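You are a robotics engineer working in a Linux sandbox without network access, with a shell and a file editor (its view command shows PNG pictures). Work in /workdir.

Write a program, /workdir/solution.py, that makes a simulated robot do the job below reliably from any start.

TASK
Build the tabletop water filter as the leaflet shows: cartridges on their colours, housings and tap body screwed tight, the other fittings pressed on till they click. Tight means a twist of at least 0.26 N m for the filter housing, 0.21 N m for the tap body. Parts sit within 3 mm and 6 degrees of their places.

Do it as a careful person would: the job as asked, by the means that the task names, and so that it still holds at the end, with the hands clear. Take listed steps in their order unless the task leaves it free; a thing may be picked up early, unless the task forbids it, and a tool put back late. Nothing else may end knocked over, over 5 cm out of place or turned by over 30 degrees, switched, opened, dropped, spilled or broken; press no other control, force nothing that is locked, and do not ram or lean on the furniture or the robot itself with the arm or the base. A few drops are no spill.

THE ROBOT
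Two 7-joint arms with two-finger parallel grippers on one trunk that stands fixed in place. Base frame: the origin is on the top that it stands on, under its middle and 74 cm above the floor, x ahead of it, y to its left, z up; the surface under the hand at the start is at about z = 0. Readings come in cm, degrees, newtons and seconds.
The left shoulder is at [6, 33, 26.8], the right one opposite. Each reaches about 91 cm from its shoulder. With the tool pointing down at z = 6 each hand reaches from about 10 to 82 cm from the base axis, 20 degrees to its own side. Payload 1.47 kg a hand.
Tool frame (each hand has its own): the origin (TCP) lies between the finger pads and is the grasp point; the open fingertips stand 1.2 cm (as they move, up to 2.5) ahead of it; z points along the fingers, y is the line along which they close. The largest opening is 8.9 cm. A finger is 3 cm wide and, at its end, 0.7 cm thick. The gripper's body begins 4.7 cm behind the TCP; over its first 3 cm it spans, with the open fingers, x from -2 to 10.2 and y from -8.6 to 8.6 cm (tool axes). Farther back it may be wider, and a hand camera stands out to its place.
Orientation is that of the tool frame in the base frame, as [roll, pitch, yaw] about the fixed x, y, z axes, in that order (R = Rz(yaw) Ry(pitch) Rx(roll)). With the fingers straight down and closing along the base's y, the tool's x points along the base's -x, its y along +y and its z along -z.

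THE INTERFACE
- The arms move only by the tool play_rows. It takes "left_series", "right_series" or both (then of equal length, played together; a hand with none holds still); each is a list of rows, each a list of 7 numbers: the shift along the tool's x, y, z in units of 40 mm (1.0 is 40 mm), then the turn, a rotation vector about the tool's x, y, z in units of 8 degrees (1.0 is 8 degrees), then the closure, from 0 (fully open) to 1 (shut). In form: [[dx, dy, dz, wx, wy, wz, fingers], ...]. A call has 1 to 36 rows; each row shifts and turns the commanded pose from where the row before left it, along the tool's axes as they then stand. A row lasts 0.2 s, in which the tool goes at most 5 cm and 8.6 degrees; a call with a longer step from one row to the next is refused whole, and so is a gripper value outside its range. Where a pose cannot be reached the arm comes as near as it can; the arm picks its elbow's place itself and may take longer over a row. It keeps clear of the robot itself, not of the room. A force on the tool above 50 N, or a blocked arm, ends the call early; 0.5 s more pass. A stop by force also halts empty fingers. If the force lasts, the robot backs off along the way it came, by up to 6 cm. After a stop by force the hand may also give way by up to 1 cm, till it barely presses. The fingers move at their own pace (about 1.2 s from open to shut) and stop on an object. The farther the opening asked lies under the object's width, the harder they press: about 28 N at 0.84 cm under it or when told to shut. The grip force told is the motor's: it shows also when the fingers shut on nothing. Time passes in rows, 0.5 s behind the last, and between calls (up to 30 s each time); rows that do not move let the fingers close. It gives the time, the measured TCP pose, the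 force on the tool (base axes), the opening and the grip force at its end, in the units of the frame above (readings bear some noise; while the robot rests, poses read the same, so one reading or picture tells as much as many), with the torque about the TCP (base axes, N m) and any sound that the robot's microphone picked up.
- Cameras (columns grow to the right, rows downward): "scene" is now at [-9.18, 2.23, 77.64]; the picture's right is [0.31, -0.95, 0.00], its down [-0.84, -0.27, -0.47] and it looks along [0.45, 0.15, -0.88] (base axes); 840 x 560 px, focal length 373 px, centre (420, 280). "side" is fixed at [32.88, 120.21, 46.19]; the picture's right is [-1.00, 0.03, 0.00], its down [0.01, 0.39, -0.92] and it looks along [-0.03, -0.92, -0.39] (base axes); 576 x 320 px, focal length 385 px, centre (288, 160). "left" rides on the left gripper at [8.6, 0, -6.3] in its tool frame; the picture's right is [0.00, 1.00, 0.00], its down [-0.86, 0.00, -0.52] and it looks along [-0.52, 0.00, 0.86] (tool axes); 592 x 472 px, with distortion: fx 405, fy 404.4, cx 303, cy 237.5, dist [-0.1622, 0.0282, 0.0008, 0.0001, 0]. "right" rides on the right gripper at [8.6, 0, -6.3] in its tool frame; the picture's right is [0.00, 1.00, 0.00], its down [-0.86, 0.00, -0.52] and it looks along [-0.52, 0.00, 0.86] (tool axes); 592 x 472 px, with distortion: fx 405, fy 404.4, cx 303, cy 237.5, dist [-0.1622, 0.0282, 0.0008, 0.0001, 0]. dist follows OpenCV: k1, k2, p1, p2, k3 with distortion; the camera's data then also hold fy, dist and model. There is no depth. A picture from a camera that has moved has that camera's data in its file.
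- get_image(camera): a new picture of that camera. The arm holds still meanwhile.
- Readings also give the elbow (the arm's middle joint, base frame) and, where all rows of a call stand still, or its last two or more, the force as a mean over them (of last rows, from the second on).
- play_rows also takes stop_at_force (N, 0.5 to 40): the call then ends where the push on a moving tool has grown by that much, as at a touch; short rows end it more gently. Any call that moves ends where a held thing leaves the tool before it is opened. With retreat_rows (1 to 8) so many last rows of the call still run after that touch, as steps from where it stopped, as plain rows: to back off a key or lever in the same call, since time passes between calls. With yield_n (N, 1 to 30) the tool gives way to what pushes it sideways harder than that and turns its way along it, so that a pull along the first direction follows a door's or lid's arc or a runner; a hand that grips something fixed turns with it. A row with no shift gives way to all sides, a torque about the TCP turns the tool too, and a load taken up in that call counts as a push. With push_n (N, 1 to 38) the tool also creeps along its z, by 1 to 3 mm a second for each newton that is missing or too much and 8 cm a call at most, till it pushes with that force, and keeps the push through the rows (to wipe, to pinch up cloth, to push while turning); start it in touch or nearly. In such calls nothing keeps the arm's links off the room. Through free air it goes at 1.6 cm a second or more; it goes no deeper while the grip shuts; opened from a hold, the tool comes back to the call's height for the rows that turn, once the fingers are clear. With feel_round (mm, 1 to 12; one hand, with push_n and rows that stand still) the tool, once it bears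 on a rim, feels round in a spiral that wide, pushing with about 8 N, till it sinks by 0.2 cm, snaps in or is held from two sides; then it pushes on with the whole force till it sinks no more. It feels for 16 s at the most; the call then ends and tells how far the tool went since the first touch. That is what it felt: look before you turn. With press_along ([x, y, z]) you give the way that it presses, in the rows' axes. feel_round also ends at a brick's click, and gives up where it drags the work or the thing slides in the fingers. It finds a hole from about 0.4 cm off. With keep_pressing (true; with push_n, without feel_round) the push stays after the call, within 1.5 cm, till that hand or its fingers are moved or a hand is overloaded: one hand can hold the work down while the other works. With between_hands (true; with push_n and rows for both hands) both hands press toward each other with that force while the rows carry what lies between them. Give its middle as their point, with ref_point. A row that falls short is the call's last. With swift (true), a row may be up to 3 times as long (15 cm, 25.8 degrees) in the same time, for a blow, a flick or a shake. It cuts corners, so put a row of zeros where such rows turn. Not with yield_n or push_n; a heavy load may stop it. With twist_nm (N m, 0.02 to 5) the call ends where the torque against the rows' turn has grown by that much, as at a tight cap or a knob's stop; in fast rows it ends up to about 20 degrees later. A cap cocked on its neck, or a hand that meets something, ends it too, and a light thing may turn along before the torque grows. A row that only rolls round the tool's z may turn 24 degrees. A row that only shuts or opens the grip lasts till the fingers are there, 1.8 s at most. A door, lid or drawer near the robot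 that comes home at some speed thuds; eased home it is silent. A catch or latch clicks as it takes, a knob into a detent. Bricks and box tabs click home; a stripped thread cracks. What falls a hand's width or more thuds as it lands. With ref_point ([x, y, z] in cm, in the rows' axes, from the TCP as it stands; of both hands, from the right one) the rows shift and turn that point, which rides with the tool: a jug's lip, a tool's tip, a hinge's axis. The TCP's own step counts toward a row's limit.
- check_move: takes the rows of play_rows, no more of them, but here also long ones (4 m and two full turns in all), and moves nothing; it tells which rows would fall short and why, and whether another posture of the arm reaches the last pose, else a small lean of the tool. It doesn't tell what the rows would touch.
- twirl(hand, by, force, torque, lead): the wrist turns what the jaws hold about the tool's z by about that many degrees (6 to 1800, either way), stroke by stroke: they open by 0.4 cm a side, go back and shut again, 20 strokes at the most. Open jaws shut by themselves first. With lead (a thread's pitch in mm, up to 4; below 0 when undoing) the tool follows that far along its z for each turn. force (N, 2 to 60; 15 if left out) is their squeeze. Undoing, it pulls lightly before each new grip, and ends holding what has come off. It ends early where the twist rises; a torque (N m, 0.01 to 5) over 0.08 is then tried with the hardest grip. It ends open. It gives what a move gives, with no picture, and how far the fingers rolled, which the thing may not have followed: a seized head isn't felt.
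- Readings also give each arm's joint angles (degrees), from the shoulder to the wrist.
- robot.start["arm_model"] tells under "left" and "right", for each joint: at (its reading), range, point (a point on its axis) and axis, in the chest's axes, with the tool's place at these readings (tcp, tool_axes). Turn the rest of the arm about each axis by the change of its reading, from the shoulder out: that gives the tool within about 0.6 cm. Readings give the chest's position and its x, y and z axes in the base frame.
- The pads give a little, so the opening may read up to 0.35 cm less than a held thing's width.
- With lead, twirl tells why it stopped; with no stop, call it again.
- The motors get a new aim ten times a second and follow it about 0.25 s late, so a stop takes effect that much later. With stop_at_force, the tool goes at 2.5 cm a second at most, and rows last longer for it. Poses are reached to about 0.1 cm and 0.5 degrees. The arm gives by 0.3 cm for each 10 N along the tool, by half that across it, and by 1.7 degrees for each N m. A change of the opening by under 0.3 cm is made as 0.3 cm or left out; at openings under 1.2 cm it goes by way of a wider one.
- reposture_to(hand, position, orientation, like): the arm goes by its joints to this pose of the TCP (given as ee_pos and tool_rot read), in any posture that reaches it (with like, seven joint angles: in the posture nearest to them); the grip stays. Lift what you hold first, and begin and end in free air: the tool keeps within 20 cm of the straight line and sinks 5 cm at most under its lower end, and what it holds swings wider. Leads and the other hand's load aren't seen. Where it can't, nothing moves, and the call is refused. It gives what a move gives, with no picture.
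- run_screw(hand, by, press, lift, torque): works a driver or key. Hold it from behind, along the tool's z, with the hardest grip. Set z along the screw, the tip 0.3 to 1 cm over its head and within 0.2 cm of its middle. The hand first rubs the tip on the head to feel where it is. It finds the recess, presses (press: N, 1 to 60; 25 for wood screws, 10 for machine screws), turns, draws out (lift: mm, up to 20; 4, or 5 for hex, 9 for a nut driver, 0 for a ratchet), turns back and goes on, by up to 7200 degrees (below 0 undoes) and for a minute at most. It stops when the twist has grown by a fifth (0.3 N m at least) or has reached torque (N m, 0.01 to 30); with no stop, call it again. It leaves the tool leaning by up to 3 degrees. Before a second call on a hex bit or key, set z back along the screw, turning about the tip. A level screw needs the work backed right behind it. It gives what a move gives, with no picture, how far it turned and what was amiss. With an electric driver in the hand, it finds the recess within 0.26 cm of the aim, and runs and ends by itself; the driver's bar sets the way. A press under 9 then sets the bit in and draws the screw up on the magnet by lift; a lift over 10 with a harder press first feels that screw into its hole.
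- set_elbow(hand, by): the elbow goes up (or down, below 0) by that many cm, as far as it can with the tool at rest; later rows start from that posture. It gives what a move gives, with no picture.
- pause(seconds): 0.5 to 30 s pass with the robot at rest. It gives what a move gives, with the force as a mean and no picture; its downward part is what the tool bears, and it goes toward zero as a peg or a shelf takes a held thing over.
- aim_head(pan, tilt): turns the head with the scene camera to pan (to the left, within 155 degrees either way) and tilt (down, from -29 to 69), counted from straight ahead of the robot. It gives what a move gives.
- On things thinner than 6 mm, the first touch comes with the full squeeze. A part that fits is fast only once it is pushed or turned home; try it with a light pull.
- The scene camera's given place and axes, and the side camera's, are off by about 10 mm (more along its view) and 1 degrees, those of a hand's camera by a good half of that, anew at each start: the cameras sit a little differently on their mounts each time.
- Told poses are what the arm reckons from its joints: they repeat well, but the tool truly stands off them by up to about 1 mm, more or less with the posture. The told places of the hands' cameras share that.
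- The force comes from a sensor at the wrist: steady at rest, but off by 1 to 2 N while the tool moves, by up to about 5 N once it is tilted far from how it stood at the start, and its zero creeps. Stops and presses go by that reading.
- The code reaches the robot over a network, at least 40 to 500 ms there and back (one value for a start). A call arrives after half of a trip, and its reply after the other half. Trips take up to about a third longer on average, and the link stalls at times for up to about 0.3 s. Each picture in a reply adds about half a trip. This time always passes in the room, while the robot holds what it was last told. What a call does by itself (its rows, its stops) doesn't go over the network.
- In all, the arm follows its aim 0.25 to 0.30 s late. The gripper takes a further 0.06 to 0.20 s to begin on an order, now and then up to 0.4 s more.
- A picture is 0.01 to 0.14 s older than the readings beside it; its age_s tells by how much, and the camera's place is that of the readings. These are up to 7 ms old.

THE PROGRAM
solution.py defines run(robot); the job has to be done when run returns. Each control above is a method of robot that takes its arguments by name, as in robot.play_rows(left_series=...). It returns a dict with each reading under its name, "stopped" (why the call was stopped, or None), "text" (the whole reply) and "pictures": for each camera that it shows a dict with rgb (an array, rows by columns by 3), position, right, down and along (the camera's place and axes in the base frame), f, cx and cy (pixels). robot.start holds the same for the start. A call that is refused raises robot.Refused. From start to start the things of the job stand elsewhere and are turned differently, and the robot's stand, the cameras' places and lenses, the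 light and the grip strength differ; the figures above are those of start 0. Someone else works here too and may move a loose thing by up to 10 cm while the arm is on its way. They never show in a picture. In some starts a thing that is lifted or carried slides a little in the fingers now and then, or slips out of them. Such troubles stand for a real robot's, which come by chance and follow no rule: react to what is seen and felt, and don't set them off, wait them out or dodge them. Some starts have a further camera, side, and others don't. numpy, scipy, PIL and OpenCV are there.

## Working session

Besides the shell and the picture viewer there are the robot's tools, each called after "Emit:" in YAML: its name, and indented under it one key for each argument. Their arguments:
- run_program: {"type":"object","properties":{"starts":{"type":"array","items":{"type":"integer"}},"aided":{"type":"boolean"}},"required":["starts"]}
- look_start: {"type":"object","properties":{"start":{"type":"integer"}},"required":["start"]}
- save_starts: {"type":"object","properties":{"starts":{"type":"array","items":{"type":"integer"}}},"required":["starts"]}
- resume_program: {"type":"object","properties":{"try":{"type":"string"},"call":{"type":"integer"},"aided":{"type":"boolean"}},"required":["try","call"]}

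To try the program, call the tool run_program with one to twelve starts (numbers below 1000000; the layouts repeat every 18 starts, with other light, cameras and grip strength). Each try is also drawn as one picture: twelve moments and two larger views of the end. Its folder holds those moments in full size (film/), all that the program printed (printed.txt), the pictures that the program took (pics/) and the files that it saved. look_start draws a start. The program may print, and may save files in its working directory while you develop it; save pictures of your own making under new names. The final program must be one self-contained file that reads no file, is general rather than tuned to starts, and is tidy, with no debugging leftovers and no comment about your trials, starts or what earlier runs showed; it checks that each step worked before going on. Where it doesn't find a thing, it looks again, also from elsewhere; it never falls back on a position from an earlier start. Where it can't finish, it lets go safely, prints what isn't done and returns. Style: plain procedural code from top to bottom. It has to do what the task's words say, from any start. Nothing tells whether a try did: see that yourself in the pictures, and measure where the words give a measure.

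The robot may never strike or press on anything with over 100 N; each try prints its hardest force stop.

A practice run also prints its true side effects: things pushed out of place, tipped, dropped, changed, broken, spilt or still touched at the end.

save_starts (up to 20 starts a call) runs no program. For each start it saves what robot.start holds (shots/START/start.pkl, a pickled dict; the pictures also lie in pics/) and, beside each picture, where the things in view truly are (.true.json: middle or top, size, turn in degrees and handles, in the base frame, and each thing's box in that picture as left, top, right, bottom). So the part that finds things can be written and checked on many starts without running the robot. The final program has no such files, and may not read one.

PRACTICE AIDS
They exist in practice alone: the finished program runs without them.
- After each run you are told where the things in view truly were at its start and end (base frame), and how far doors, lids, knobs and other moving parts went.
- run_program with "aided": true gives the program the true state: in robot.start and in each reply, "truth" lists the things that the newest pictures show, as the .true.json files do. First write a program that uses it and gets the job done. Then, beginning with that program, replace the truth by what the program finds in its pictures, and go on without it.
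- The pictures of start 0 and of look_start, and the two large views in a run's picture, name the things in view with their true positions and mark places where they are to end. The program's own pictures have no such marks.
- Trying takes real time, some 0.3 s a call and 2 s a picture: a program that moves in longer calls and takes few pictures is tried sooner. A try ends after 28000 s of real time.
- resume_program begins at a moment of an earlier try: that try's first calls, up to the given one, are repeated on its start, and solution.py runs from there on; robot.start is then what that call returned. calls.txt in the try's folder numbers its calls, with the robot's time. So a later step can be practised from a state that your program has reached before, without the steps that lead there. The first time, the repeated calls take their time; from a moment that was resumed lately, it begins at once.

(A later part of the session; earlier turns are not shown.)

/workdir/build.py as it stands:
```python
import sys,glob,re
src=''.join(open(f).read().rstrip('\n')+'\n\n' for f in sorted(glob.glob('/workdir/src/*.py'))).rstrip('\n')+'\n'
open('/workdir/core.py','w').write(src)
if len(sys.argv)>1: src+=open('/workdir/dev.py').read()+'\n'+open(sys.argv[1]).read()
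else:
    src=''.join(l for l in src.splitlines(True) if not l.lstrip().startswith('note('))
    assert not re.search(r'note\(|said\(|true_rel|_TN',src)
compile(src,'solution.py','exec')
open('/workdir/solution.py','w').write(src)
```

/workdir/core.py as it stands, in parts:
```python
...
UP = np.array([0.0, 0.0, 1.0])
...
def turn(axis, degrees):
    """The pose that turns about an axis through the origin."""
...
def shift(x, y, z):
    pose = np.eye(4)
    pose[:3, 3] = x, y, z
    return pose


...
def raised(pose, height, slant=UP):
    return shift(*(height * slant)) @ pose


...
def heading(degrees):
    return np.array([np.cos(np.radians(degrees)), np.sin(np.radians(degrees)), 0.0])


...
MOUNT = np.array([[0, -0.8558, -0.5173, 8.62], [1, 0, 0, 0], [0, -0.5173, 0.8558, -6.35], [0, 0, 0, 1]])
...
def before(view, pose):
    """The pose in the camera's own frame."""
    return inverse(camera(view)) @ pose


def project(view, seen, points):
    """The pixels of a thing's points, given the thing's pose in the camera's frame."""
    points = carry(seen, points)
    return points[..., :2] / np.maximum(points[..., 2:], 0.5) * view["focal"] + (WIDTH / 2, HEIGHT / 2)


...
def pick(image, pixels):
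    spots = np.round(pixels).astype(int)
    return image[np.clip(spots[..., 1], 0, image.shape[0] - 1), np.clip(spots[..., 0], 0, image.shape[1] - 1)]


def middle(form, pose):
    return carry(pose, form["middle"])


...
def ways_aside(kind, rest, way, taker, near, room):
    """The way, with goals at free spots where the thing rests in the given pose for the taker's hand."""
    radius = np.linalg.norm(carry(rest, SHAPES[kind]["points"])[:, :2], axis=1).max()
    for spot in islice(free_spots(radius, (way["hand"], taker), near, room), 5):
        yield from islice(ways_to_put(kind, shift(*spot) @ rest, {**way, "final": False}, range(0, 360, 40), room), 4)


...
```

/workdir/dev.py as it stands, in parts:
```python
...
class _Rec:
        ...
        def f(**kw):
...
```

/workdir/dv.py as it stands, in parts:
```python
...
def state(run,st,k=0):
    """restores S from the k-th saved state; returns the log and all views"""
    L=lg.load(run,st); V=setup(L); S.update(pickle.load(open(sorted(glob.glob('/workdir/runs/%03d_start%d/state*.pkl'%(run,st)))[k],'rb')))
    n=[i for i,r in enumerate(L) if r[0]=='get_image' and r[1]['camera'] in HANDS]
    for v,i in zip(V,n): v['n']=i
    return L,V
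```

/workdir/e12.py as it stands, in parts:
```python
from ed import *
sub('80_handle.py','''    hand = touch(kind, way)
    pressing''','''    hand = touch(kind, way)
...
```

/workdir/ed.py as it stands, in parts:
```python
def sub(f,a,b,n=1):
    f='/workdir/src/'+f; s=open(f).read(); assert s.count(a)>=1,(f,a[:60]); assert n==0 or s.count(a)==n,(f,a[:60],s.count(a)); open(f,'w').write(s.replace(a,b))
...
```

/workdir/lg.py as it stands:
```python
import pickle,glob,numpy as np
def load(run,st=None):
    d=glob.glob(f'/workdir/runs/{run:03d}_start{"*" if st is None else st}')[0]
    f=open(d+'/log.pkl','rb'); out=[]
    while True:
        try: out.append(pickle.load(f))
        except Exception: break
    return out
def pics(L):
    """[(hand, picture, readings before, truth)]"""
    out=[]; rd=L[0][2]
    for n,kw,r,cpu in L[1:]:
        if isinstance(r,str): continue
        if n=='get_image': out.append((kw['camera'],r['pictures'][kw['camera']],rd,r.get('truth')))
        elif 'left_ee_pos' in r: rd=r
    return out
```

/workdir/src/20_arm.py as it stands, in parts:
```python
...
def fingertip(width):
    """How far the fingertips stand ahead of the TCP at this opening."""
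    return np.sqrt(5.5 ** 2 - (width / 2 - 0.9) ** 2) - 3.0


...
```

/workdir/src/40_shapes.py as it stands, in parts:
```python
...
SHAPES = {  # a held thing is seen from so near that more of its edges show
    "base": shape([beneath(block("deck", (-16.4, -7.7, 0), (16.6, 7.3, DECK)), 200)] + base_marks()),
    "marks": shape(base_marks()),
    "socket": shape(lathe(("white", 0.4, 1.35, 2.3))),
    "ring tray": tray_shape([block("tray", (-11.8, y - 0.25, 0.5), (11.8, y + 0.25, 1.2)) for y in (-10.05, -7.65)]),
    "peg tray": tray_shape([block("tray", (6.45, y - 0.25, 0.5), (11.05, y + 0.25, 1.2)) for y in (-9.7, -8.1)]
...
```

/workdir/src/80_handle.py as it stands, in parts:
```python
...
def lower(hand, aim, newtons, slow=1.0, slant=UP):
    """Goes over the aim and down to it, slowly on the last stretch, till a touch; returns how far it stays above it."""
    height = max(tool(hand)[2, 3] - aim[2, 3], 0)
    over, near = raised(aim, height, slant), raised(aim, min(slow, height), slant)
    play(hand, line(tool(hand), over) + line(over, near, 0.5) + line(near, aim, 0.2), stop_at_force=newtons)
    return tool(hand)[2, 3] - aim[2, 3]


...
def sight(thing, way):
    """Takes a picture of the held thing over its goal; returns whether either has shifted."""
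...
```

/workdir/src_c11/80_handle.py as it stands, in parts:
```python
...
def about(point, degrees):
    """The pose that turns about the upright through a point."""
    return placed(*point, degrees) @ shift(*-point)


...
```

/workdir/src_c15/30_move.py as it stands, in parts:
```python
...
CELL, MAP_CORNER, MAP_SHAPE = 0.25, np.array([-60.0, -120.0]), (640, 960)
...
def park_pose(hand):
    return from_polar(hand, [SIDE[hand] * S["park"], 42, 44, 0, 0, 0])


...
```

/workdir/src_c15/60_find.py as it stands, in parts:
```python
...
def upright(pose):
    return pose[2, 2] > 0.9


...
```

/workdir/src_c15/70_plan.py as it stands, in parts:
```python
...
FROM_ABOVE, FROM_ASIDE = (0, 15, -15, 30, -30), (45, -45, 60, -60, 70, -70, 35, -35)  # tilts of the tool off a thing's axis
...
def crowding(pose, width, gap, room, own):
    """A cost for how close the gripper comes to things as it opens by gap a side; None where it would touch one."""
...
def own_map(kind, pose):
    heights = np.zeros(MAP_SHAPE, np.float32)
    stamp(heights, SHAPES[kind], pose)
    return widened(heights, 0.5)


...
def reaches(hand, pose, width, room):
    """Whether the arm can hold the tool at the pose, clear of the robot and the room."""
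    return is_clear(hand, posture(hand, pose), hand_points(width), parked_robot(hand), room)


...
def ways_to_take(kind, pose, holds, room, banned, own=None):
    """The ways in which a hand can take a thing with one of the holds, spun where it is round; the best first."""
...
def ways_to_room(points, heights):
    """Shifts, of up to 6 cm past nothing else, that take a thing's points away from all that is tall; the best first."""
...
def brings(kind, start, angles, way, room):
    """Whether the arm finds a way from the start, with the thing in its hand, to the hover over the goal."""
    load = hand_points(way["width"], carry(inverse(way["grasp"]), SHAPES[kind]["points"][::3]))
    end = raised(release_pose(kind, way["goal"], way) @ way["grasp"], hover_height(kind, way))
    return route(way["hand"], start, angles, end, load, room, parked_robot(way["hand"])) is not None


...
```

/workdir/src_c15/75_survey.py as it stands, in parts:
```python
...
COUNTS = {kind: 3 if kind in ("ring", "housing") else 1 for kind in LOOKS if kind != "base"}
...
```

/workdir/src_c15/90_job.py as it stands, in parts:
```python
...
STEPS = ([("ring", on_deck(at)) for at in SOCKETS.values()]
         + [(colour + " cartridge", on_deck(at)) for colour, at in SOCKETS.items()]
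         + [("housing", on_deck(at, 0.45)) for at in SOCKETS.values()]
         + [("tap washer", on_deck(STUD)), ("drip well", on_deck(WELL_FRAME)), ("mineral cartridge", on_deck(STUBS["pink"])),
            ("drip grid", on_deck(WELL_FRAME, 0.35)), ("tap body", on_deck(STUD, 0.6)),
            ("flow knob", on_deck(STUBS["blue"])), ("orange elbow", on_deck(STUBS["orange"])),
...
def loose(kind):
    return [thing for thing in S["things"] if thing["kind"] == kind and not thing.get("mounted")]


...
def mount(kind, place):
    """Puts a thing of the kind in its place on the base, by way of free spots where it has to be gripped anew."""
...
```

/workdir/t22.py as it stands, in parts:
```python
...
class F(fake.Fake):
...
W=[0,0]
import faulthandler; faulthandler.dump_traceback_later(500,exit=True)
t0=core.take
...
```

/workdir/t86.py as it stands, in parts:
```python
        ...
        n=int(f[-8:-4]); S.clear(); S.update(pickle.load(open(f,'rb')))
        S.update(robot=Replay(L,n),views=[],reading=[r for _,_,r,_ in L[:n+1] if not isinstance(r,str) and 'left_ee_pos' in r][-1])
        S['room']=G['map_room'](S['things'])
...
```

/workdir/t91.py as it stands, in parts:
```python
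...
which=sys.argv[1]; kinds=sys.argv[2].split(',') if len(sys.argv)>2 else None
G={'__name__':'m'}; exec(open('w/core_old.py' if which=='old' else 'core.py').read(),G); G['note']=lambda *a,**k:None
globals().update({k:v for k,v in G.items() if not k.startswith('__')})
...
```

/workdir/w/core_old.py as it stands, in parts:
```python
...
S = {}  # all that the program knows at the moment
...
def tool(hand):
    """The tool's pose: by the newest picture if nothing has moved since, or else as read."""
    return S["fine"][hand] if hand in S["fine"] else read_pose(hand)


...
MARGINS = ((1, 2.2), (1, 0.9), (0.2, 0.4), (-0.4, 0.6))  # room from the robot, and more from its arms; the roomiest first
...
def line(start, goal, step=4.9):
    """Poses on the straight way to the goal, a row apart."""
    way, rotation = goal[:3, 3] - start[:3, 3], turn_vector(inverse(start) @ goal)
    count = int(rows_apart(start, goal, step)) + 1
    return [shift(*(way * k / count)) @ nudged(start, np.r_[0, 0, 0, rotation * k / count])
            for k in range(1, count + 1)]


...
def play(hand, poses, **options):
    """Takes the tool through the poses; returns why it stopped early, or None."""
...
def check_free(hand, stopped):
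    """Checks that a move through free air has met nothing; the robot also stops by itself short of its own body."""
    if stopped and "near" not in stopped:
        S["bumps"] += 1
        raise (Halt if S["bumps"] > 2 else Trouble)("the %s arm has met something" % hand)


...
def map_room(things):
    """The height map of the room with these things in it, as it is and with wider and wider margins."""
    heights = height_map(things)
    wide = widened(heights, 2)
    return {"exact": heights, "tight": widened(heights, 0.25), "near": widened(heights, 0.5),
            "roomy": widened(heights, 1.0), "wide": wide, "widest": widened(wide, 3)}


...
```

```bash
cd /workdir; python3 - <<'E'
import lg,glob,re,collections
C=collections.Counter()
for d in sorted(glob.glob('runs/0[12][0-9]_start*')):
    r,st=int(d[5:8]),int(d.split('start')[1])
    if r<17: continue
    for n,kw,rep,_ in lg.load(r,st):
        if not isinstance(rep,str) and rep.get('stopped'): C[re.sub(r'[\d.]+|left|right','#',rep['stopped'])[:150]]+=1
for k,v in C.most_common(): print(v,k)
E
cat t10.py | head -30; export OMP_NUM_THREADS=1 OPENBLAS_NUM_THREADS=1; (timeout 490 python3 t22.py 0 1 2 3 4 5 6 7 8 > w/f1.txt 2>&1 &); timeout 490 python3 t22.py 9 10 11 12 13 14 15 16 17 > w/f2.txt 2>&1; sleep 20; cut -c1-220 w/f1.txt w/f2.txt
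```

```text
971 stopped in row # (# hand): the force on the tool changed by as much as was asked; the commanded pose now lies on the row's line, as far along as the t
109 stopped in row # (# hand): the torque grew by the amount asked; the commanded pose is now the measured one
27 stopped in row # (# hand): the held thing # the tool; the commanded pose is now the measured one
5 stopped (# hand): the held thing # the tool; the commanded pose is now the measured one
4 stopped in row # (# hand): the arm was blocked (forearm on something outside); the commanded pose is now the measured one
from dv import *
import sys
core.note=lambda *a,**k:None
def world(st):
    S.clear(); S.update(pickle.load(open('/workdir/w/w%d.pkl'%st,'rb')))
    if st==0 and not any(t['kind']=='black cartridge' for t in S['things']): S['things'].append({'kind':'black cartridge','pose':placed(35.4,73.8,0)})
    choose_park(115); S['deadline']=1e9; S['busy']=None; [S[h].setdefault('zero',np.zeros(6)) for h in HANDS]
    return None,None,S['base']['pose']
def job(b,line):
    t0=time.process_time()
    for kind,loc in STEPS:
        c=[t for t in S['things'] if t['kind']==kind and not t.get('done')]; t=c[0]; line+=' |'+kind[:3]; t1=time.process_time()
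        for k in range(4):
            w=plan(t,b@loc,[])
            if not w: line+=" FAIL"; break
            T1,T2=t['pose']@w['grasp'],w['goal']@w['grasp']
            line+=' '+w['hand'][0]+('%.0f/%.0f'%(lean(T1),lean(T2)) if lean(T1)>2 or lean(T2)>2 else '')+('@%.0f'%bearing((inverse(b)@T2)[:3,0]) if w['final'] and kind.split()[-1] in('body','knob') else '')+('!' if w['gap']<.4 else '')
            t['pose']=w['goal']; S['busy']=w['hand']
            if w['final']: break
        else: line+=' LOOP'
        t['done']=True; t['pose']=b@loc
        if time.process_time()-t1>5: line+='[%.0fs]'%(time.process_time()-t1)
    print(line,'%.0fs'%(time.process_time()-t0),flush=True)
if __name__=='__main__':
  for st in map(int,sys.argv[1:]):
    L,V,b=world(st); job(b,'%d'%st)
def why(hand,pose,width,room):
    angles=posture(hand,pose)
    if angles is None: return 'noIK %s'%polar(hand,pose).round()
    g,balls=self_gap(hand,angles,hand_points(width)[::3],parked_robot(hand))
9  rin18 rin26 rin29 yel29 bla16 gre18 hou20 hou21 hou46 tap26 dri55 min69 dri21 tap52 flo25 ora58 red77 gau36 spo44 total 695 calls 298 swings 76
10  rin19 rin15 rin31 yel16 bla17 gre19 hou21 hou40 hou44 tap28 dri31 min44 dri27 tap70 flo41 ora75 red62 gau26 spo34 total 674 calls 291 swings 67
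11  rin17 rin15 rin19 yel33 bla28 gre17 hou21 hou20 hou50 tap27 dri31 min54 dri28 tap69 flo23 ora51 red77 gau42 spo35 total 666 calls 295 swings 82
12  rin22 rin22 rin20 yel23 bla28 gre18 hou48 hou30 hou44 tap18 dri22 min19 dri19 tap39 flo23 ora59 red48 gau20 spo30 total 560 calls 234 swings 42
13  rin22 rin19 rin20 yel20 bla20 gre17 hou58 hou33 hou54 tap17 dri22 min39 dri18 tap16 flo35 ora86 red81 gau34 spo28 total 648 calls 286 swings 78
14  rin24 rin34 rin14 yel31 bla20 gre17 hou24 hou23 hou42 tap27 dri20 min39 dri20 tap41 flo23 ora49 red62 gau16 spo38 total 575 calls 256 swings 56
Traceback (most recent call last):
  File "/workdir/t22.py", line 26, in <module>
    world(st); L=lg.load(8 if st>11 else 6,st); R=F(core,L[0][2]); R.tw=R.sw=0; R.r['stopped']=None; S.update(robot=R,reading=R.r,fine={},bumps=0,heard=''); S['room']=map_room(S['things'])
                 ~~~~~~~^^^^^^^^^^^^^^^^^^^^^^
  File "/workdir/lg.py", line 3, in load
    d=glob.glob(f'/workdir/runs/{run:03d}_start{"*" if st is None else st}')[0]
      ~~~~~~~~~~~~~~~~~~~~~~~~~~~~~~~~~~~~~~~~~~~~~~~~~~~~~~~~~~~~~~~~~~~~~~^^^
IndexError: list index out of range
```

```bash
cd /workdir; cut -c1-200 w/f1.txt; python3 - <<'E'
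from ed import *
sub('80_handle.py','''    play(hand, line(tool(hand), over) + line(over, near, 0.5) + line(near, aim, 0.2), stop_at_force=newtons)
''','''    stopped = play(hand, line(tool(hand), over) + line(over, near, 0.5) + line(near, aim, 0.2), stop_at_force=newtons)
    check_free(hand, "blocked" in (stopped or "") and stopped)
''')
E
grep -n "def free_hand" -A20 src/90_job.py; cat > t96.py <<'E'
# whole job on the kinematic stand-in, from the first saved state of real runs
import sys
if sys.argv[1]=='old':
    import importlib.util as u; sp=u.spec_from_file_location('core','w/core_old.py'); m=u.module_from_spec(sp); sys.modules['core']=m; sp.loader.exec_module(m)
exec(open('t22.py').read().split('for st in map')[0].replace('dump_traceback_later(500','dump_traceback_later(5000'))
cv2.setNumThreads(1)
ALL=[(22,198),(19,109),(19,110),(19,111),(19,112),(22,203),(22,204),(22,205),(22,206),(22,207),(22,208),(22,209),(19,120),(22,211),(19,122),(22,213),(22,214),(22,215)]
p0=core.plan
def plan2(*a,**k):
    t=time.process_time(); w=p0(*a,**k); O.append(('-' if not w else w['hand'][0].upper() if w['final'] else w['hand'][0])+('' if S['margin']==MARGINS[0] else str(MARGINS.index(S['margin'])))+('[%.0fs]'%(time.process_time()-t) if time.process_time()-t>5 else '')); return w
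core.plan=plan2
for k in map(int,sys.argv[2:]):
    run,st=ALL[k]; f=sorted(glob.glob('/workdir/runs/%03d_start%d/state*.pkl'%(run,st)))[0]; L=lg.load(run,st); n=int(f[-8:-4])
    S.clear(); S.update(pickle.load(open(f,'rb'))); rd=[r for _,_,r,_ in L[:n+1] if not isinstance(r,str) and 'left_ee_pos' in r][-1]; del L
    R=F(core,rd); R.tw=R.sw=0; R.r['stopped']=None; S.update(robot=R,reading=R.r,fine={},bumps=0,heard='',views=[]); S['room']=map_room(S['things']); O=[]; t1=time.process_time()
    for kind,loc in STEPS:
        O.append(' '+kind[:2]+':')
        try: mount(kind,loc)
        except Exception as e: O.append(repr(e)[:40])
    print(k,''.join(O),'total %.0f cpu %.0f'%(R.t,time.process_time()-t1),flush=True)
E
```

```text
50:def free_hand(thing, way):
51-    """Leaves the hand empty and clear, with what it held standing at a free spot."""
52-    hand, kind = way["hand"], thing["kind"]
53-    if S[hand]["load"] is None:
54-        if opening(hand) < way["width"] + 0.4:
55-            set_grip(hand, way["width"] + 2 * way["gap"])
56-        return rise(hand, np.clip(lacking_height(tool(hand), tool_points(hand), map_room(S["things"]), 0), 0, 12))
57-    if not comes_free(thing, way):
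58-        return
59-    rise(hand, 10 if kind == "housing" and way["final"] else 3)
60-    way["grasp"], rest = inverse(S[hand]["held"]), way["goal"]
61-    rest = shift(*-middle(SHAPES[kind], rest)[:2], -lowest(kind, rest)) @ rest
62-    for S["margin"] in MARGINS[:2]:
63-        for aside in list(islice(ways_aside(kind, rest, way, hand, tool(hand)[:3, 3] * (1, 1, 0), S["room"]), 0, 20, 2)):
64-            with suppress(Trouble):
65-                return set_down(thing, aside, 2.3)
66-    raise Trouble("there is no free spot for it")
67-
68-
69-def move(thing, way, banned):
70-    """Makes one move of a thing. If that fails, the hand is freed and the hold is not tried again."""
```

```bash
cd /workdir; pkill -f t22.py; python3 - <<'E'
from ed import *
sub('80_handle.py','''    check_free(hand, "blocked" in (stopped or "") and stopped)
''','''    if "blocked" in (stopped or ""):
        check_free(hand, stopped)
''')
sub('90_job.py','''        for aside in list(islice(ways_aside(kind, rest, way, hand, tool(hand)[:3, 3] * (1, 1, 0), S["room"]), 0, 20, 2)):
            with suppress(Trouble):
''','''        asides = islice(ways_aside(kind, rest, way, hand, tool(hand)[:3, 3] * (1, 1, 0), S["room"]), 0, 20, 2)
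        for aside in sorted(asides, key=lambda other: np.linalg.norm((other["goal"] - way["goal"])[:2, 3]) < 4):
            with suppress(Trouble):
''')
E
python3 build.py x/a.py; export OMP_NUM_THREADS=1 OPENBLAS_NUM_THREADS=1; (timeout 570 python3 t96.py new 0 1 2 3 4 5 6 7 8 > w/f1.txt 2>&1 &); timeout 570 python3 t96.py new 9 10 11 12 13 14 15 16 17 > w/f2.txt 2>&1; sleep 5; cut -c1-220 w/f1.txt w/f2.txt
```

```text
0  ri:L ri:L ri:L ye:L bl:rL gr:L ho:L ho:lL ho:lR ta:R dr:R mi:rR dr:R[5s] ta:rlL fl:R or:rR re:rrL ga:L sp:R total 668 cpu 46
1  ri:R ri:R ri:R ye:R bl:R gr:R ho:L ho:L ho:lL ta:R dr:R mi:rR dr:R ta:R fl:R or:rR re:llL ga:R sp:R total 541 cpu 32
2  ri:L ri:L ri:L ye:L bl:L gr:L ho:L ho:L ho:lL ta:R dr:R mi:lL dr:R[5s] ta:R fl:R or:rrR re:rrR ga:R sp:R total 583 cpu 40
3  ri:R ri:R ri:R ye:L bl:L gr:R ho:R ho:R ho:lR ta:R dr:R mi:rR dr:R ta:rL fl:R or:rrL re:rrR ga:L sp:R total 671 cpu 39
4  ri:L ri:L ri:R ye:L bl:L gr:L ho:L ho:L ho:lL ta:R dr:R mi:rR dr:R ta:R fl:L or:llL re:llL ga:R sp:R total 589 cpu 44
5  ri:L ri:R ri:R ye:L bl:L gr:L ho:L ho:L ho:lL ta:R dr:R mi:rR dr:R ta:rrR fl:L or:rrR re:rrR ga:L sp:R total 662 cpu 43
6  ri:L ri:R ri:R ye:R bl:L gr:L ho:L ho:lL ho:TypeError("'NoneType' object is not subs ta:R dr:R mi:rR dr:R ta:TypeError("'NoneType' object is not subs fl:L or:rrR re:llL ga:L sp:R total 603 cpu 38
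7  ri:L ri:L ri:L ye:L bl:L gr:L ho:L ho:L ho:lL ta:L dr:L mi:rR dr:R[6s] ta:rlL fl:R or:rrR re:rlR ga:R sp:R total 634 cpu 41
8  ri:L ri:L ri:L ye:L bl:L gr:L ho:L ho:L ho:lL ta:R dr:R mi:rR dr:R ta:rrR fl:R or:rlL re:rR ga:L sp:R total 623 cpu 39
9  ri:L ri:L ri:R ye:L bl:L gr:L ho:L ho:lL ho:TypeError("'NoneType' object is not subs ta:L dr:R mi:rrR dr:R ta:rlL fl:L or:llR re:rlR ga:L sp:R total 699 cpu 49
10  ri:L ri:R ri:R ye:R bl:L gr:L ho:L ho:lL ho:lL ta:R dr:L mi:lL dr:R ta:rlL fl:R or:rrR re:rlL ga:L sp:R total 693 cpu 43
11  ri:L ri:L ri:L ye:R bl:L gr:L ho:L ho:L ho:lL ta:R dr:R mi:lL dr:R ta:llL fl:L or:rR re:rlL ga:R sp:R total 648 cpu 42
12  ri:L ri:L ri:L ye:L bl:L gr:L ho:l2R2 ho:L ho:lL ta:L dr:L mi:L dr:L ta:lL fl:L or:rR re:rR ga:R sp:R total 544 cpu 37
13  ri:L ri:L ri:L ye:L bl:L gr:L ho:l3R3 ho:L ho:lL ta:L dr:L mi:lL dr:L[7s] ta:L fl:R or:llR re:r2r2R2 ga:R sp:R total 631 cpu 47
14  ri:L ri:R ri:R ye:L bl:L gr:L ho:L ho:L ho:lL ta:R dr:R mi:rR dr:R ta:rR fl:R or:lL re:llL ga:R sp:R total 575 cpu 33
15  ri:R ri:R ri:R ye:L bl:L gr:L ho:L ho:L ho:lL ta:R dr:rR mi:lL dr:R ta:rR fl:L or:rR re:llL ga:R sp:R total 641 cpu 42
16  ri:R ri:L ri:R ye:L bl:R gr:L ho:L ho:L ho:lL ta:R dr:R mi:rlL dr:R ta:rlL fl:L or:llL re:rlL ga:L sp:R total 704 cpu 46
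17  ri:R ri:R ri:L ye:L bl:L gr:L ho:L ho:lL ho:lL ta:R dr:R mi:rR dr:R ta:rR fl:R or:lL re:rrR ga:L sp:R total 648 cpu 41
```

```bash
cd /workdir; sed -i 's/except Exception as e: O.append(repr(e)\[:40\])/except Exception as e:\n            import traceback; O.append(repr(e)[:20]+"@"+">".join(x.name for x in traceback.extract_tb(e.__traceback__)[1:]))/' t96.py; export OMP_NUM_THREADS=1 OPENBLAS_NUM_THREADS=1; (timeout 570 python3 t96.py old 6 9 12 13 > w/f1.txt 2>&1 &); timeout 570 python3 t96.py new 6 9 > w/f2.txt 2>&1; sleep 75; cut -c1-420 w/f1.txt w/f2.txt
```

```text
6  ri:L ri:R ri:R ye:R bl:L gr:L ho:L ho:lL ho:TypeError("'NoneType@mount>choose>seek>find_missing>find_fallen>search>open_part ta:R dr:R mi:rR dr:R ta:TypeError("'NoneType@mount>choose>seek>find_missing>find_fallen>search>open_part fl:L or:rrR re:llL ga:L sp:R total 603 cpu 36
9  ri:L ri:L ri:R ye:L bl:L gr:L ho:L ho:lL ho:TypeError("'NoneType@mount>choose>seek>find_missing>find_fallen>search>open_part ta:L dr:R mi:rlL dr:L ta:rlL fl:L or:llR re:rlR ga:L sp:R total 715 cpu 48
12  ri:L ri:L ri:L ye:L bl:L gr:L ho:l2R2 ho:L ho:lL ta:L dr:L mi:L dr:L ta:lL fl:L or:rR re:rR ga:R sp:R total 544 cpu 31
13  ri:L ri:L ri:L ye:L bl:L gr:L ho:l1R1 ho:L ho:lL ta:L dr:L mi:lL dr:L[6s] ta:L fl:R or:llR re:r2r2R2 ga:R sp:R total 631 cpu 40
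6  ri:L ri:R ri:R ye:R bl:L gr:L ho:L ho:lL ho:TypeError("'NoneType@mount>choose>seek>find_missing>find_fallen>search>open_part ta:R dr:R mi:rR dr:R ta:TypeError("'NoneType@mount>choose>seek>find_missing>find_fallen>search>open_part fl:L or:rrR re:llL ga:L sp:R total 603 cpu 38
9  ri:L ri:L ri:R ye:L bl:L gr:L ho:L ho:lL ho:TypeError("'NoneType@mount>choose>seek>find_missing>find_fallen>search>open_part ta:L[5s] dr:R mi:rrR dr:R ta:rlL fl:L or:llR re:rlR ga:L sp:R total 699 cpu 49
```

```bash
cd /workdir && cp -r src src_c16 2>/dev/null; python3 build.py && wc -l solution.py && awk 'length>125' solution.py | wc -l && python3 -c "import ast;ast.parse(open('solution.py').read())" && grep -n "note(" solution.py | head; ls runs | tail -15
```

```text
2392 solution.py
18
019_start26
020_start115
021_start124
022_start198
022_start203
022_start204
022_start205
022_start206
022_start207
022_start208
022_start209
022_start211
022_start213
022_start214
022_start215
```

```bash
cd /workdir && cat build.py && awk 'length>125 {print FILENAME": "FNR": "length": "$0}' src/*.py | grep -v "note(" | cut -c1-220
```

```text
import sys,glob,re
src=''.join(open(f).read().rstrip('\n')+'\n\n' for f in sorted(glob.glob('/workdir/src/*.py'))).rstrip('\n')+'\n'
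open('/workdir/core.py','w').write(src)
if len(sys.argv)>1: src+=open('/workdir/dev.py').read()+'\n'+open(sys.argv[1]).read()
else:
    src=''.join(l for l in src.splitlines(True) if not l.lstrip().startswith('note('))
    assert not re.search(r'note\(|said\(|true_rel|_TN',src)
compile(src,'solution.py','exec')
open('/workdir/solution.py','w').write(src)
src/30_move.py: 128: 127:             for angles in np.linspace(first, last, int(np.abs((last - first) * (1, 1, 1, 1, 1, 1, 0.4)).max() / step) + 2)[1:]]
src/40_shapes.py: 87: 126: PEGS = [(4.0, 8.45), (-9.0, 8.55), (-9.0, -0.4), (-9.55, -8.4), (-4.05, -8.4)]  # on the right tray; the first bears the spout
src/60_find.py: 104: 129:         on, inside = ((np.round(spots - low - k * normals).astype(int) @ (1, wide))[:, None] + moves @ (1, wide) for k in (0, 2))
src/60_find.py: 193: 132:     sights.sort(key=lambda sight: -sight[2] * pick(sight[1], project(sight[0], before(sight[0], pose), form["points"])).mean() ** 2)
src/65_room.py: 4: 126: GROUND = np.stack([*np.meshgrid(*(MAP_CORNER[k] + CELL * (np.arange(0, MAP_SHAPE[k], 2) + 1) for k in (0, 1)), indexing="ij"),
src/70_plan.py: 26: 126:          "drip well": 0.5, "tap washer": 1.0, "drip grid": 1.45, "tap body": 0.95, "mineral cartridge": 1.3, "flow knob": 1.3,
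src/70_plan.py: 43: 132:                 places = [(rank + max(tilt / 5, -tilt / 2.5), 0.75 * (tilt != 0), tip + 1.5 * sin) for rank, tip in enumerate(tips)]
src/70_plan.py: 81: 133:     leans = [(tilt, 0, 1.5 * np.sign(tilt)) for tilt in FROM_ABOVE + (45, 55)] + [(0, 0, 0.8), (0, 0, -0.8), (0, 28, 0), (0, -28, 0)]
src/70_plan.py: 83: 134:              "grasp": pointing_down((0, 0, 0), yaw, tilt) @ turn((1, 0, 0), roll) @ shift(along, -0.7 * np.sign(roll), -fingertip(0))}
src/70_plan.py: 190: 128:         if all(reaches(way["hand"], release @ turn(UP, part) @ way["grasp"], way["width"], room) for part in {-stroke, stroke}):
src/70_plan.py: 201: 126:             ends += islice((way for way in islice(ways, 4) if brings(kind, park_pose(hand), S[hand]["parked"], way, room)), 1)
src/70_plan.py: 247: 133:     shifts = [step for angle in range(0, 360, 10) for step in takewhile(is_free, np.outer(np.arange(0.5, 6.1, 0.5), heading(angle)))]
src/70_plan.py: 304: 127:                 for way in islice(ways_to_take(kind, pose, ends if upright(pose) or kind == "spout" else [], room, banned), 8))
src/70_plan.py: 356: 127:                    key=lambda step: next(ways_to_take(kind, shift(*step) @ pose, holds, room, []), {"cost": 99})["cost"] // 12)
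src/75_survey.py: 143: 132:         shown[[hand == places[best][0] and np.linalg.norm((pose - places[best][1]) @ MOUNT[:, 3]) < 6 for hand, pose in places]] = 0
src/80_handle.py: 57: 127:     blocked = all(crowding(raised(pose @ grasp, ease), way["width"], way["gap"] - ease, S["room"], own_map(kind, pose)) is None
src/80_handle.py: 295: 127:         stopped = play(hand, [about(axis, -angle) @ start for angle in np.linspace(0, span, int(span / 8.4) + 2)[1:]], **guard)
src/90_job.py: 23: 128:     apart = [(np.linalg.norm((middle(SHAPES[thing["kind"]], thing["pose"]) - middle(SHAPES[other["kind"]], other["pose"]))[:2]),
```

```bash
cd /workdir && for s in 30_move.py:127:128 40_shapes.py:87:87 60_find.py:103:105 60_find.py:193:193 65_room.py:4:5 70_plan.py:24:28 70_plan.py:43:43 70_plan.py:81:84 70_plan.py:190:190 70_plan.py:201:201 70_plan.py:247:247 70_plan.py:303:304 70_plan.py:355:356 75_survey.py:143:143 80_handle.py:57:58 80_handle.py:295:295 90_job.py:23:25; do IFS=: read f a b <<< "$s"; echo "--- $f"; sed -n "${a},${b}p" src/$f; done
```

```text
--- 30_move.py
    return [angles for first, last in pairwise(stops)
            for angles in np.linspace(first, last, int(np.abs((last - first) * (1, 1, 1, 1, 1, 1, 0.4)).max() / step) + 2)[1:]]
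--- 40_shapes.py
PEGS = [(4.0, 8.45), (-9.0, 8.55), (-9.0, -0.4), (-9.55, -8.4), (-4.05, -8.4)]  # on the right tray; the first bears the spout
--- 60_find.py
    for pose, (spots, normals, colours) in zip(poses, outlines):
        on, inside = ((np.round(spots - low - k * normals).astype(int) @ (1, wide))[:, None] + moves @ (1, wide) for k in (0, 2))
        direction = np.round(np.arctan2(normals[:, 1], normals[:, 0]) * 8 / np.pi).astype(int) % 8
--- 60_find.py
    sights.sort(key=lambda sight: -sight[2] * pick(sight[1], project(sight[0], before(sight[0], pose), form["points"])).mean() ** 2)
--- 65_room.py
GROUND = np.stack([*np.meshgrid(*(MAP_CORNER[k] + CELL * (np.arange(0, MAP_SHAPE[k], 2) + 1) for k in (0, 1)), indexing="ij"),
                   np.zeros((MAP_SHAPE[0] // 2, MAP_SHAPE[1] // 2))], axis=-1)  # the table's plane, every half cm
--- 70_plan.py
DROPPED = {"ring": 1.7, "tap washer": 0.65}  # how far above its place the fingertips have to stay
ENTRY = {"ring": 0, "yellow cartridge": 2.35, "black cartridge": 2.35, "green cartridge": 2.35, "housing": 0.9,
         "drip well": 0.5, "tap washer": 1.0, "drip grid": 1.45, "tap body": 0.95, "mineral cartridge": 1.3, "flow knob": 1.3,
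         "gauge": 1.3, "orange elbow": 1.3, "red elbow": 1.3, "spout": 1.3}  # how far above its seat a thing may meet it
FROM_ABOVE, FROM_ASIDE = (0, 15, -15, 30, -30), (45, -45, 60, -60, 70, -70, 35, -35)  # tilts of the tool off a thing's axis
--- 70_plan.py
                places = [(rank + max(tilt / 5, -tilt / 2.5), 0.75 * (tilt != 0), tip + 1.5 * sin) for rank, tip in enumerate(tips)]
--- 70_plan.py
    leans = [(tilt, 0, 1.5 * np.sign(tilt)) for tilt in FROM_ABOVE + (45, 55)] + [(0, 0, 0.8), (0, 0, -0.8), (0, 28, 0), (0, -28, 0)]
    return [{"cost": abs(tilt) / 2 + abs(roll) / 2 + 2 * abs(along), "width": 0,
             "grasp": pointing_down((0, 0, 0), yaw, tilt) @ turn((1, 0, 0), roll) @ shift(along, -0.7 * np.sign(roll), -fingertip(0))}
            for tilt, roll, along in leans for yaw in ((0,) if kind in ROUND else ALL_ROUND)]
--- 70_plan.py
        if all(reaches(way["hand"], release @ turn(UP, part) @ way["grasp"], way["width"], room) for part in {-stroke, stroke}):
--- 70_plan.py
            ends += islice((way for way in islice(ways, 4) if brings(kind, park_pose(hand), S[hand]["parked"], way, room)), 1)
--- 70_plan.py
    shifts = [step for angle in range(0, 360, 10) for step in takewhile(is_free, np.outer(np.arange(0.5, 6.1, 0.5), heading(angle)))]
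--- 70_plan.py
        ways = ({**way, "goal": way["goal"] @ turn(UP, -way["spin"])}
                for way in islice(ways_to_take(kind, pose, ends if upright(pose) or kind == "spout" else [], room, banned), 8))
--- 70_plan.py
    steps = sorted(islice(ways_to_room(points, room["exact"]), 14),
                   key=lambda step: next(ways_to_take(kind, shift(*step) @ pose, holds, room, []), {"cost": 99})["cost"] // 12)
--- 75_survey.py
        shown[[hand == places[best][0] and np.linalg.norm((pose - places[best][1]) @ MOUNT[:, 3]) < 6 for hand, pose in places]] = 0
--- 80_handle.py
    blocked = all(crowding(raised(pose @ grasp, ease), way["width"], way["gap"] - ease, S["room"], own_map(kind, pose)) is None
                  for ease in (0, 0.15))
--- 80_handle.py
        stopped = play(hand, [about(axis, -angle) @ start for angle in np.linspace(0, span, int(span / 8.4) + 2)[1:]], **guard)
--- 90_job.py
    apart = [(np.linalg.norm((middle(SHAPES[thing["kind"]], thing["pose"]) - middle(SHAPES[other["kind"]], other["pose"]))[:2]),
              other) for thing in things for kind in COUNTS for other in loose(kind) if other is not thing]
    return [other for distance, other in sorted(apart, key=lambda pair: pair[0]) if distance < 12]
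```

```bash
cd /workdir && cat > e200.py <<'EOF'
from ed import *
sub('30_move.py','''    return [angles for first, last in pairwise(stops)
            for angles in np.linspace(first, last, int(np.abs((last - first) * (1, 1, 1, 1, 1, 1, 0.4)).max() / step) + 2)[1:]]''',
'''    weights = (1, 1, 1, 1, 1, 1, 0.4)
    return [angles for first, last in pairwise(stops)
            for angles in np.linspace(first, last, int(np.abs((last - first) * weights).max() / step) + 2)[1:]]''')
sub('40_shapes.py','''# on the right tray; the first bears the spout''','''# on the right tray, the spout's first''')
sub('60_find.py','''        on, inside = ((np.round(spots - low - k * normals).astype(int) @ (1, wide))[:, None] + moves @ (1, wide) for k in (0, 2))''',
'''        on, inside = ((np.round(spots - low - k * normals).astype(int) @ (1, wide))[:, None] + moves @ (1, wide)
                      for k in (0, 2))''')
sub('60_find.py','''    sights.sort(key=lambda sight: -sight[2] * pick(sight[1], project(sight[0], before(sight[0], pose), form["points"])).mean() ** 2)''',
'''    sights.sort(key=lambda sight:
                -sight[2] * pick(sight[1], project(sight[0], before(sight[0], pose), form["points"])).mean() ** 2)''')
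sub('65_room.py','''GROUND = np.stack([*np.meshgrid(*(MAP_CORNER[k] + CELL * (np.arange(0, MAP_SHAPE[k], 2) + 1) for k in (0, 1)), indexing="ij"),
''','''GROUND = np.stack([*np.meshgrid(*(MAP_CORNER[k] + CELL * (np.arange(0, MAP_SHAPE[k], 2) + 1) for k in (0, 1)),
                                indexing="ij"),
''')
sub('70_plan.py','''         "drip well": 0.5, "tap washer": 1.0, "drip grid": 1.45, "tap body": 0.95, "mineral cartridge": 1.3, "flow knob": 1.3,
         "gauge": 1.3, "orange elbow": 1.3, "red elbow": 1.3, "spout": 1.3}  # how far above its seat a thing may meet it''',
'''         "drip well": 0.5, "tap washer": 1.0, "drip grid": 1.45, "tap body": 0.95, "mineral cartridge": 1.3,
         "flow knob": 1.3, "gauge": 1.3, "orange elbow": 1.3, "red elbow": 1.3,
         "spout": 1.3}  # how far above its seat a thing may meet it''')
sub('70_plan.py','''                places = [(rank + max(tilt / 5, -tilt / 2.5), 0.75 * (tilt != 0), tip + 1.5 * sin) for rank, tip in enumerate(tips)]''',
'''                places = [(rank + max(tilt / 5, -tilt / 2.5), 0.75 * (tilt != 0), tip + 1.5 * sin)
                          for rank, tip in enumerate(tips)]''')
sub('70_plan.py','''    leans = [(tilt, 0, 1.5 * np.sign(tilt)) for tilt in FROM_ABOVE + (45, 55)] + [(0, 0, 0.8), (0, 0, -0.8), (0, 28, 0), (0, -28, 0)]''',
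'''    leans = [(tilt, 0, 1.5 * np.sign(tilt)) for tilt in FROM_ABOVE + (45, 55)]
    leans += [(0, 0, 0.8), (0, 0, -0.8), (0, 28, 0), (0, -28, 0)]''')
sub('70_plan.py','''@ turn((1, 0, 0), roll) @ shift(along, -0.7 * np.sign(roll), -fingertip(0))}''',
'''@ turn((1, 0, 0), roll)
             @ shift(along, -0.7 * np.sign(roll), -fingertip(0))}''')
sub('70_plan.py','''        if all(reaches(way["hand"], release @ turn(UP, part) @ way["grasp"], way["width"], room) for part in {-stroke, stroke}):''',
'''        if all(reaches(way["hand"], release @ turn(UP, part) @ way["grasp"], way["width"], room)
               for part in {-stroke, stroke}):''')
sub('70_plan.py','''            ends += islice((way for way in islice(ways, 4) if brings(kind, park_pose(hand), S[hand]["parked"], way, room)), 1)''',
'''            ends += islice((way for way in islice(ways, 4)
                            if brings(kind, park_pose(hand), S[hand]["parked"], way, room)), 1)''')
sub('70_plan.py','''    shifts = [step for angle in range(0, 360, 10) for step in takewhile(is_free, np.outer(np.arange(0.5, 6.1, 0.5), heading(angle)))]''',
'''    shifts = [step for angle in range(0, 360, 10)
              for step in takewhile(is_free, np.outer(np.arange(0.5, 6.1, 0.5), heading(angle)))]''')
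sub('70_plan.py','''        ways = ({**way, "goal": way["goal"] @ turn(UP, -way["spin"])}
                for way in islice(ways_to_take(kind, pose, ends if upright(pose) or kind == "spout" else [], room, banned), 8))''',
'''        takes = ways_to_take(kind, pose, ends if upright(pose) or kind == "spout" else [], room, banned)
        ways = ({**way, "goal": way["goal"] @ turn(UP, -way["spin"])} for way in islice(takes, 8))''')
sub('70_plan.py','''    steps = sorted(islice(ways_to_room(points, room["exact"]), 14),
                   key=lambda step: next(ways_to_take(kind, shift(*step) @ pose, holds, room, []), {"cost": 99})["cost"] // 12)''',
'''    steps = sorted(islice(ways_to_room(points, room["exact"]), 14), key=lambda step:
                   next(ways_to_take(kind, shift(*step) @ pose, holds, room, []), {"cost": 99})["cost"] // 12)''')
sub('75_survey.py','''        shown[[hand == places[best][0] and np.linalg.norm((pose - places[best][1]) @ MOUNT[:, 3]) < 6 for hand, pose in places]] = 0''',
'''        shown[[hand == places[best][0] and np.linalg.norm((pose - places[best][1]) @ MOUNT[:, 3]) < 6
               for hand, pose in places]] = 0''')
sub('80_handle.py','''    blocked = all(crowding(raised(pose @ grasp, ease), way["width"], way["gap"] - ease, S["room"], own_map(kind, pose)) is None
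                  for ease in (0, 0.15))''',
'''    blocked = all(crowding(raised(pose @ grasp, ease), way["width"], way["gap"] - ease, S["room"], own_map(kind, pose))
                  is None for ease in (0, 0.15))''')
sub('80_handle.py','''        stopped = play(hand, [about(axis, -angle) @ start for angle in np.linspace(0, span, int(span / 8.4) + 2)[1:]], **guard)''',
'''        angles = np.linspace(0, span, int(span / 8.4) + 2)[1:]
        stopped = play(hand, [about(axis, -angle) @ start for angle in angles], **guard)''')
sub('90_job.py','''    apart = [(np.linalg.norm((middle(SHAPES[thing["kind"]], thing["pose"]) - middle(SHAPES[other["kind"]], other["pose"]))[:2]),
              other) for thing in things for kind in COUNTS for other in loose(kind) if other is not thing]''',
'''    apart = [(np.linalg.norm((middle(SHAPES[thing["kind"]], thing["pose"]) - middle(SHAPES[kind], other["pose"]))[:2]),
              other) for thing in things for kind in COUNTS for other in loose(kind) if other is not thing]''')
EOF
grep -n "def loose" -A6 src/*.py; sed -n 285,300p src/80_handle.py; sed -n 296,310p src/70_plan.py
```

```text
src/90_job.py:17:def loose(kind):
src/90_job.py-18-    return [thing for thing in S["things"] if thing["kind"] == kind and not thing.get("mounted")]
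src/90_job.py-19-
src/90_job.py-20-
src/90_job.py-21-def neighbours(things):
src/90_job.py-22-    """The other loose things that lie close to one of these, the nearest first."""
src/90_job.py-23-    apart = [(np.linalg.norm((middle(SHAPES[thing["kind"]], thing["pose"]) - middle(SHAPES[other["kind"]], other["pose"]))[:2]),
    return felt(hand)[5] > 1.1 * twist


def stroke(hand, kind, width, height, axis, pace):
    """Turns the held thing as far as there is room, pressing lightly; returns the angle, and whether the twist rose."""
    start, guard = tool(hand), {"push_n": 5, "twist_nm": 1.3 * SCREWED[kind]}
    span = max(free_turn(hand, pointing_down((*start[:2, 3], height), bearing(start[:3, 0])), width, -1), 20)
    if axis is None:
        stopped = command("play_rows", **{hand + "_series": roll_rows(span, pace, 0)}, **guard)["stopped"]
    else:
        stopped = play(hand, [about(axis, -angle) @ start for angle in np.linspace(0, span, int(span / 8.4) + 2)[1:]], **guard)
    return (bearing(start[:3, 0]) - bearing(tool(hand)[:3, 0]) + 20) % 360 - 20, stopped or felt(hand)[5] > SCREWED[kind]


def grip_anew(hand, width, height, axis):
    """Opens, rolls back and grips again: upright on the axis if that is given, or else giving way to a side force."""
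            kept.append({**hold, "cost": hold["cost"] + lean(at) ** 2 / 1200})
    return rests, kept


def next_move(kind, pose, ends, room, banned, depth):
    """A move after which depth more take the thing to its place with one of the endings; or None."""
    if depth == 0:
        ways = ({**way, "goal": way["goal"] @ turn(UP, -way["spin"])}
                for way in islice(ways_to_take(kind, pose, ends if upright(pose) or kind == "spout" else [], room, banned), 8))
        return next((way for way in ways if has_route(kind, pose, way, room)), None)
    choices, near = [], (middle(SHAPES[kind], pose) + ends[0]["goal"][:3, 3]) / 2 * (1, 1, 0)
    if not upright(pose) and (depth > 1 or kind == "spout"):
        choices.append(resting_holds(kind, FROM_ASIDE + FROM_BELOW, True))
    if kind != "spout":
        choices.append(resting_holds(kind, FROM_ABOVE * int(pose[2, 2] > 0.3) + FROM_ASIDE * (not upright(pose)), False))
```

```bash
cd /workdir && python3 e200.py && python3 build.py && wc -l solution.py && awk 'length>125' solution.py | wc -l && python3 -m pyflakes solution.py 2>&1 | head; md5sum solution.py; cp solution.py final_a.py; rm -rf src_c16; cp -r src src_c16
```

```text
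2405 solution.py
0
python3.13: No module named pyflakes
e68b78ba0906a5d3a2a8fccbf6b4076b  solution.py
```

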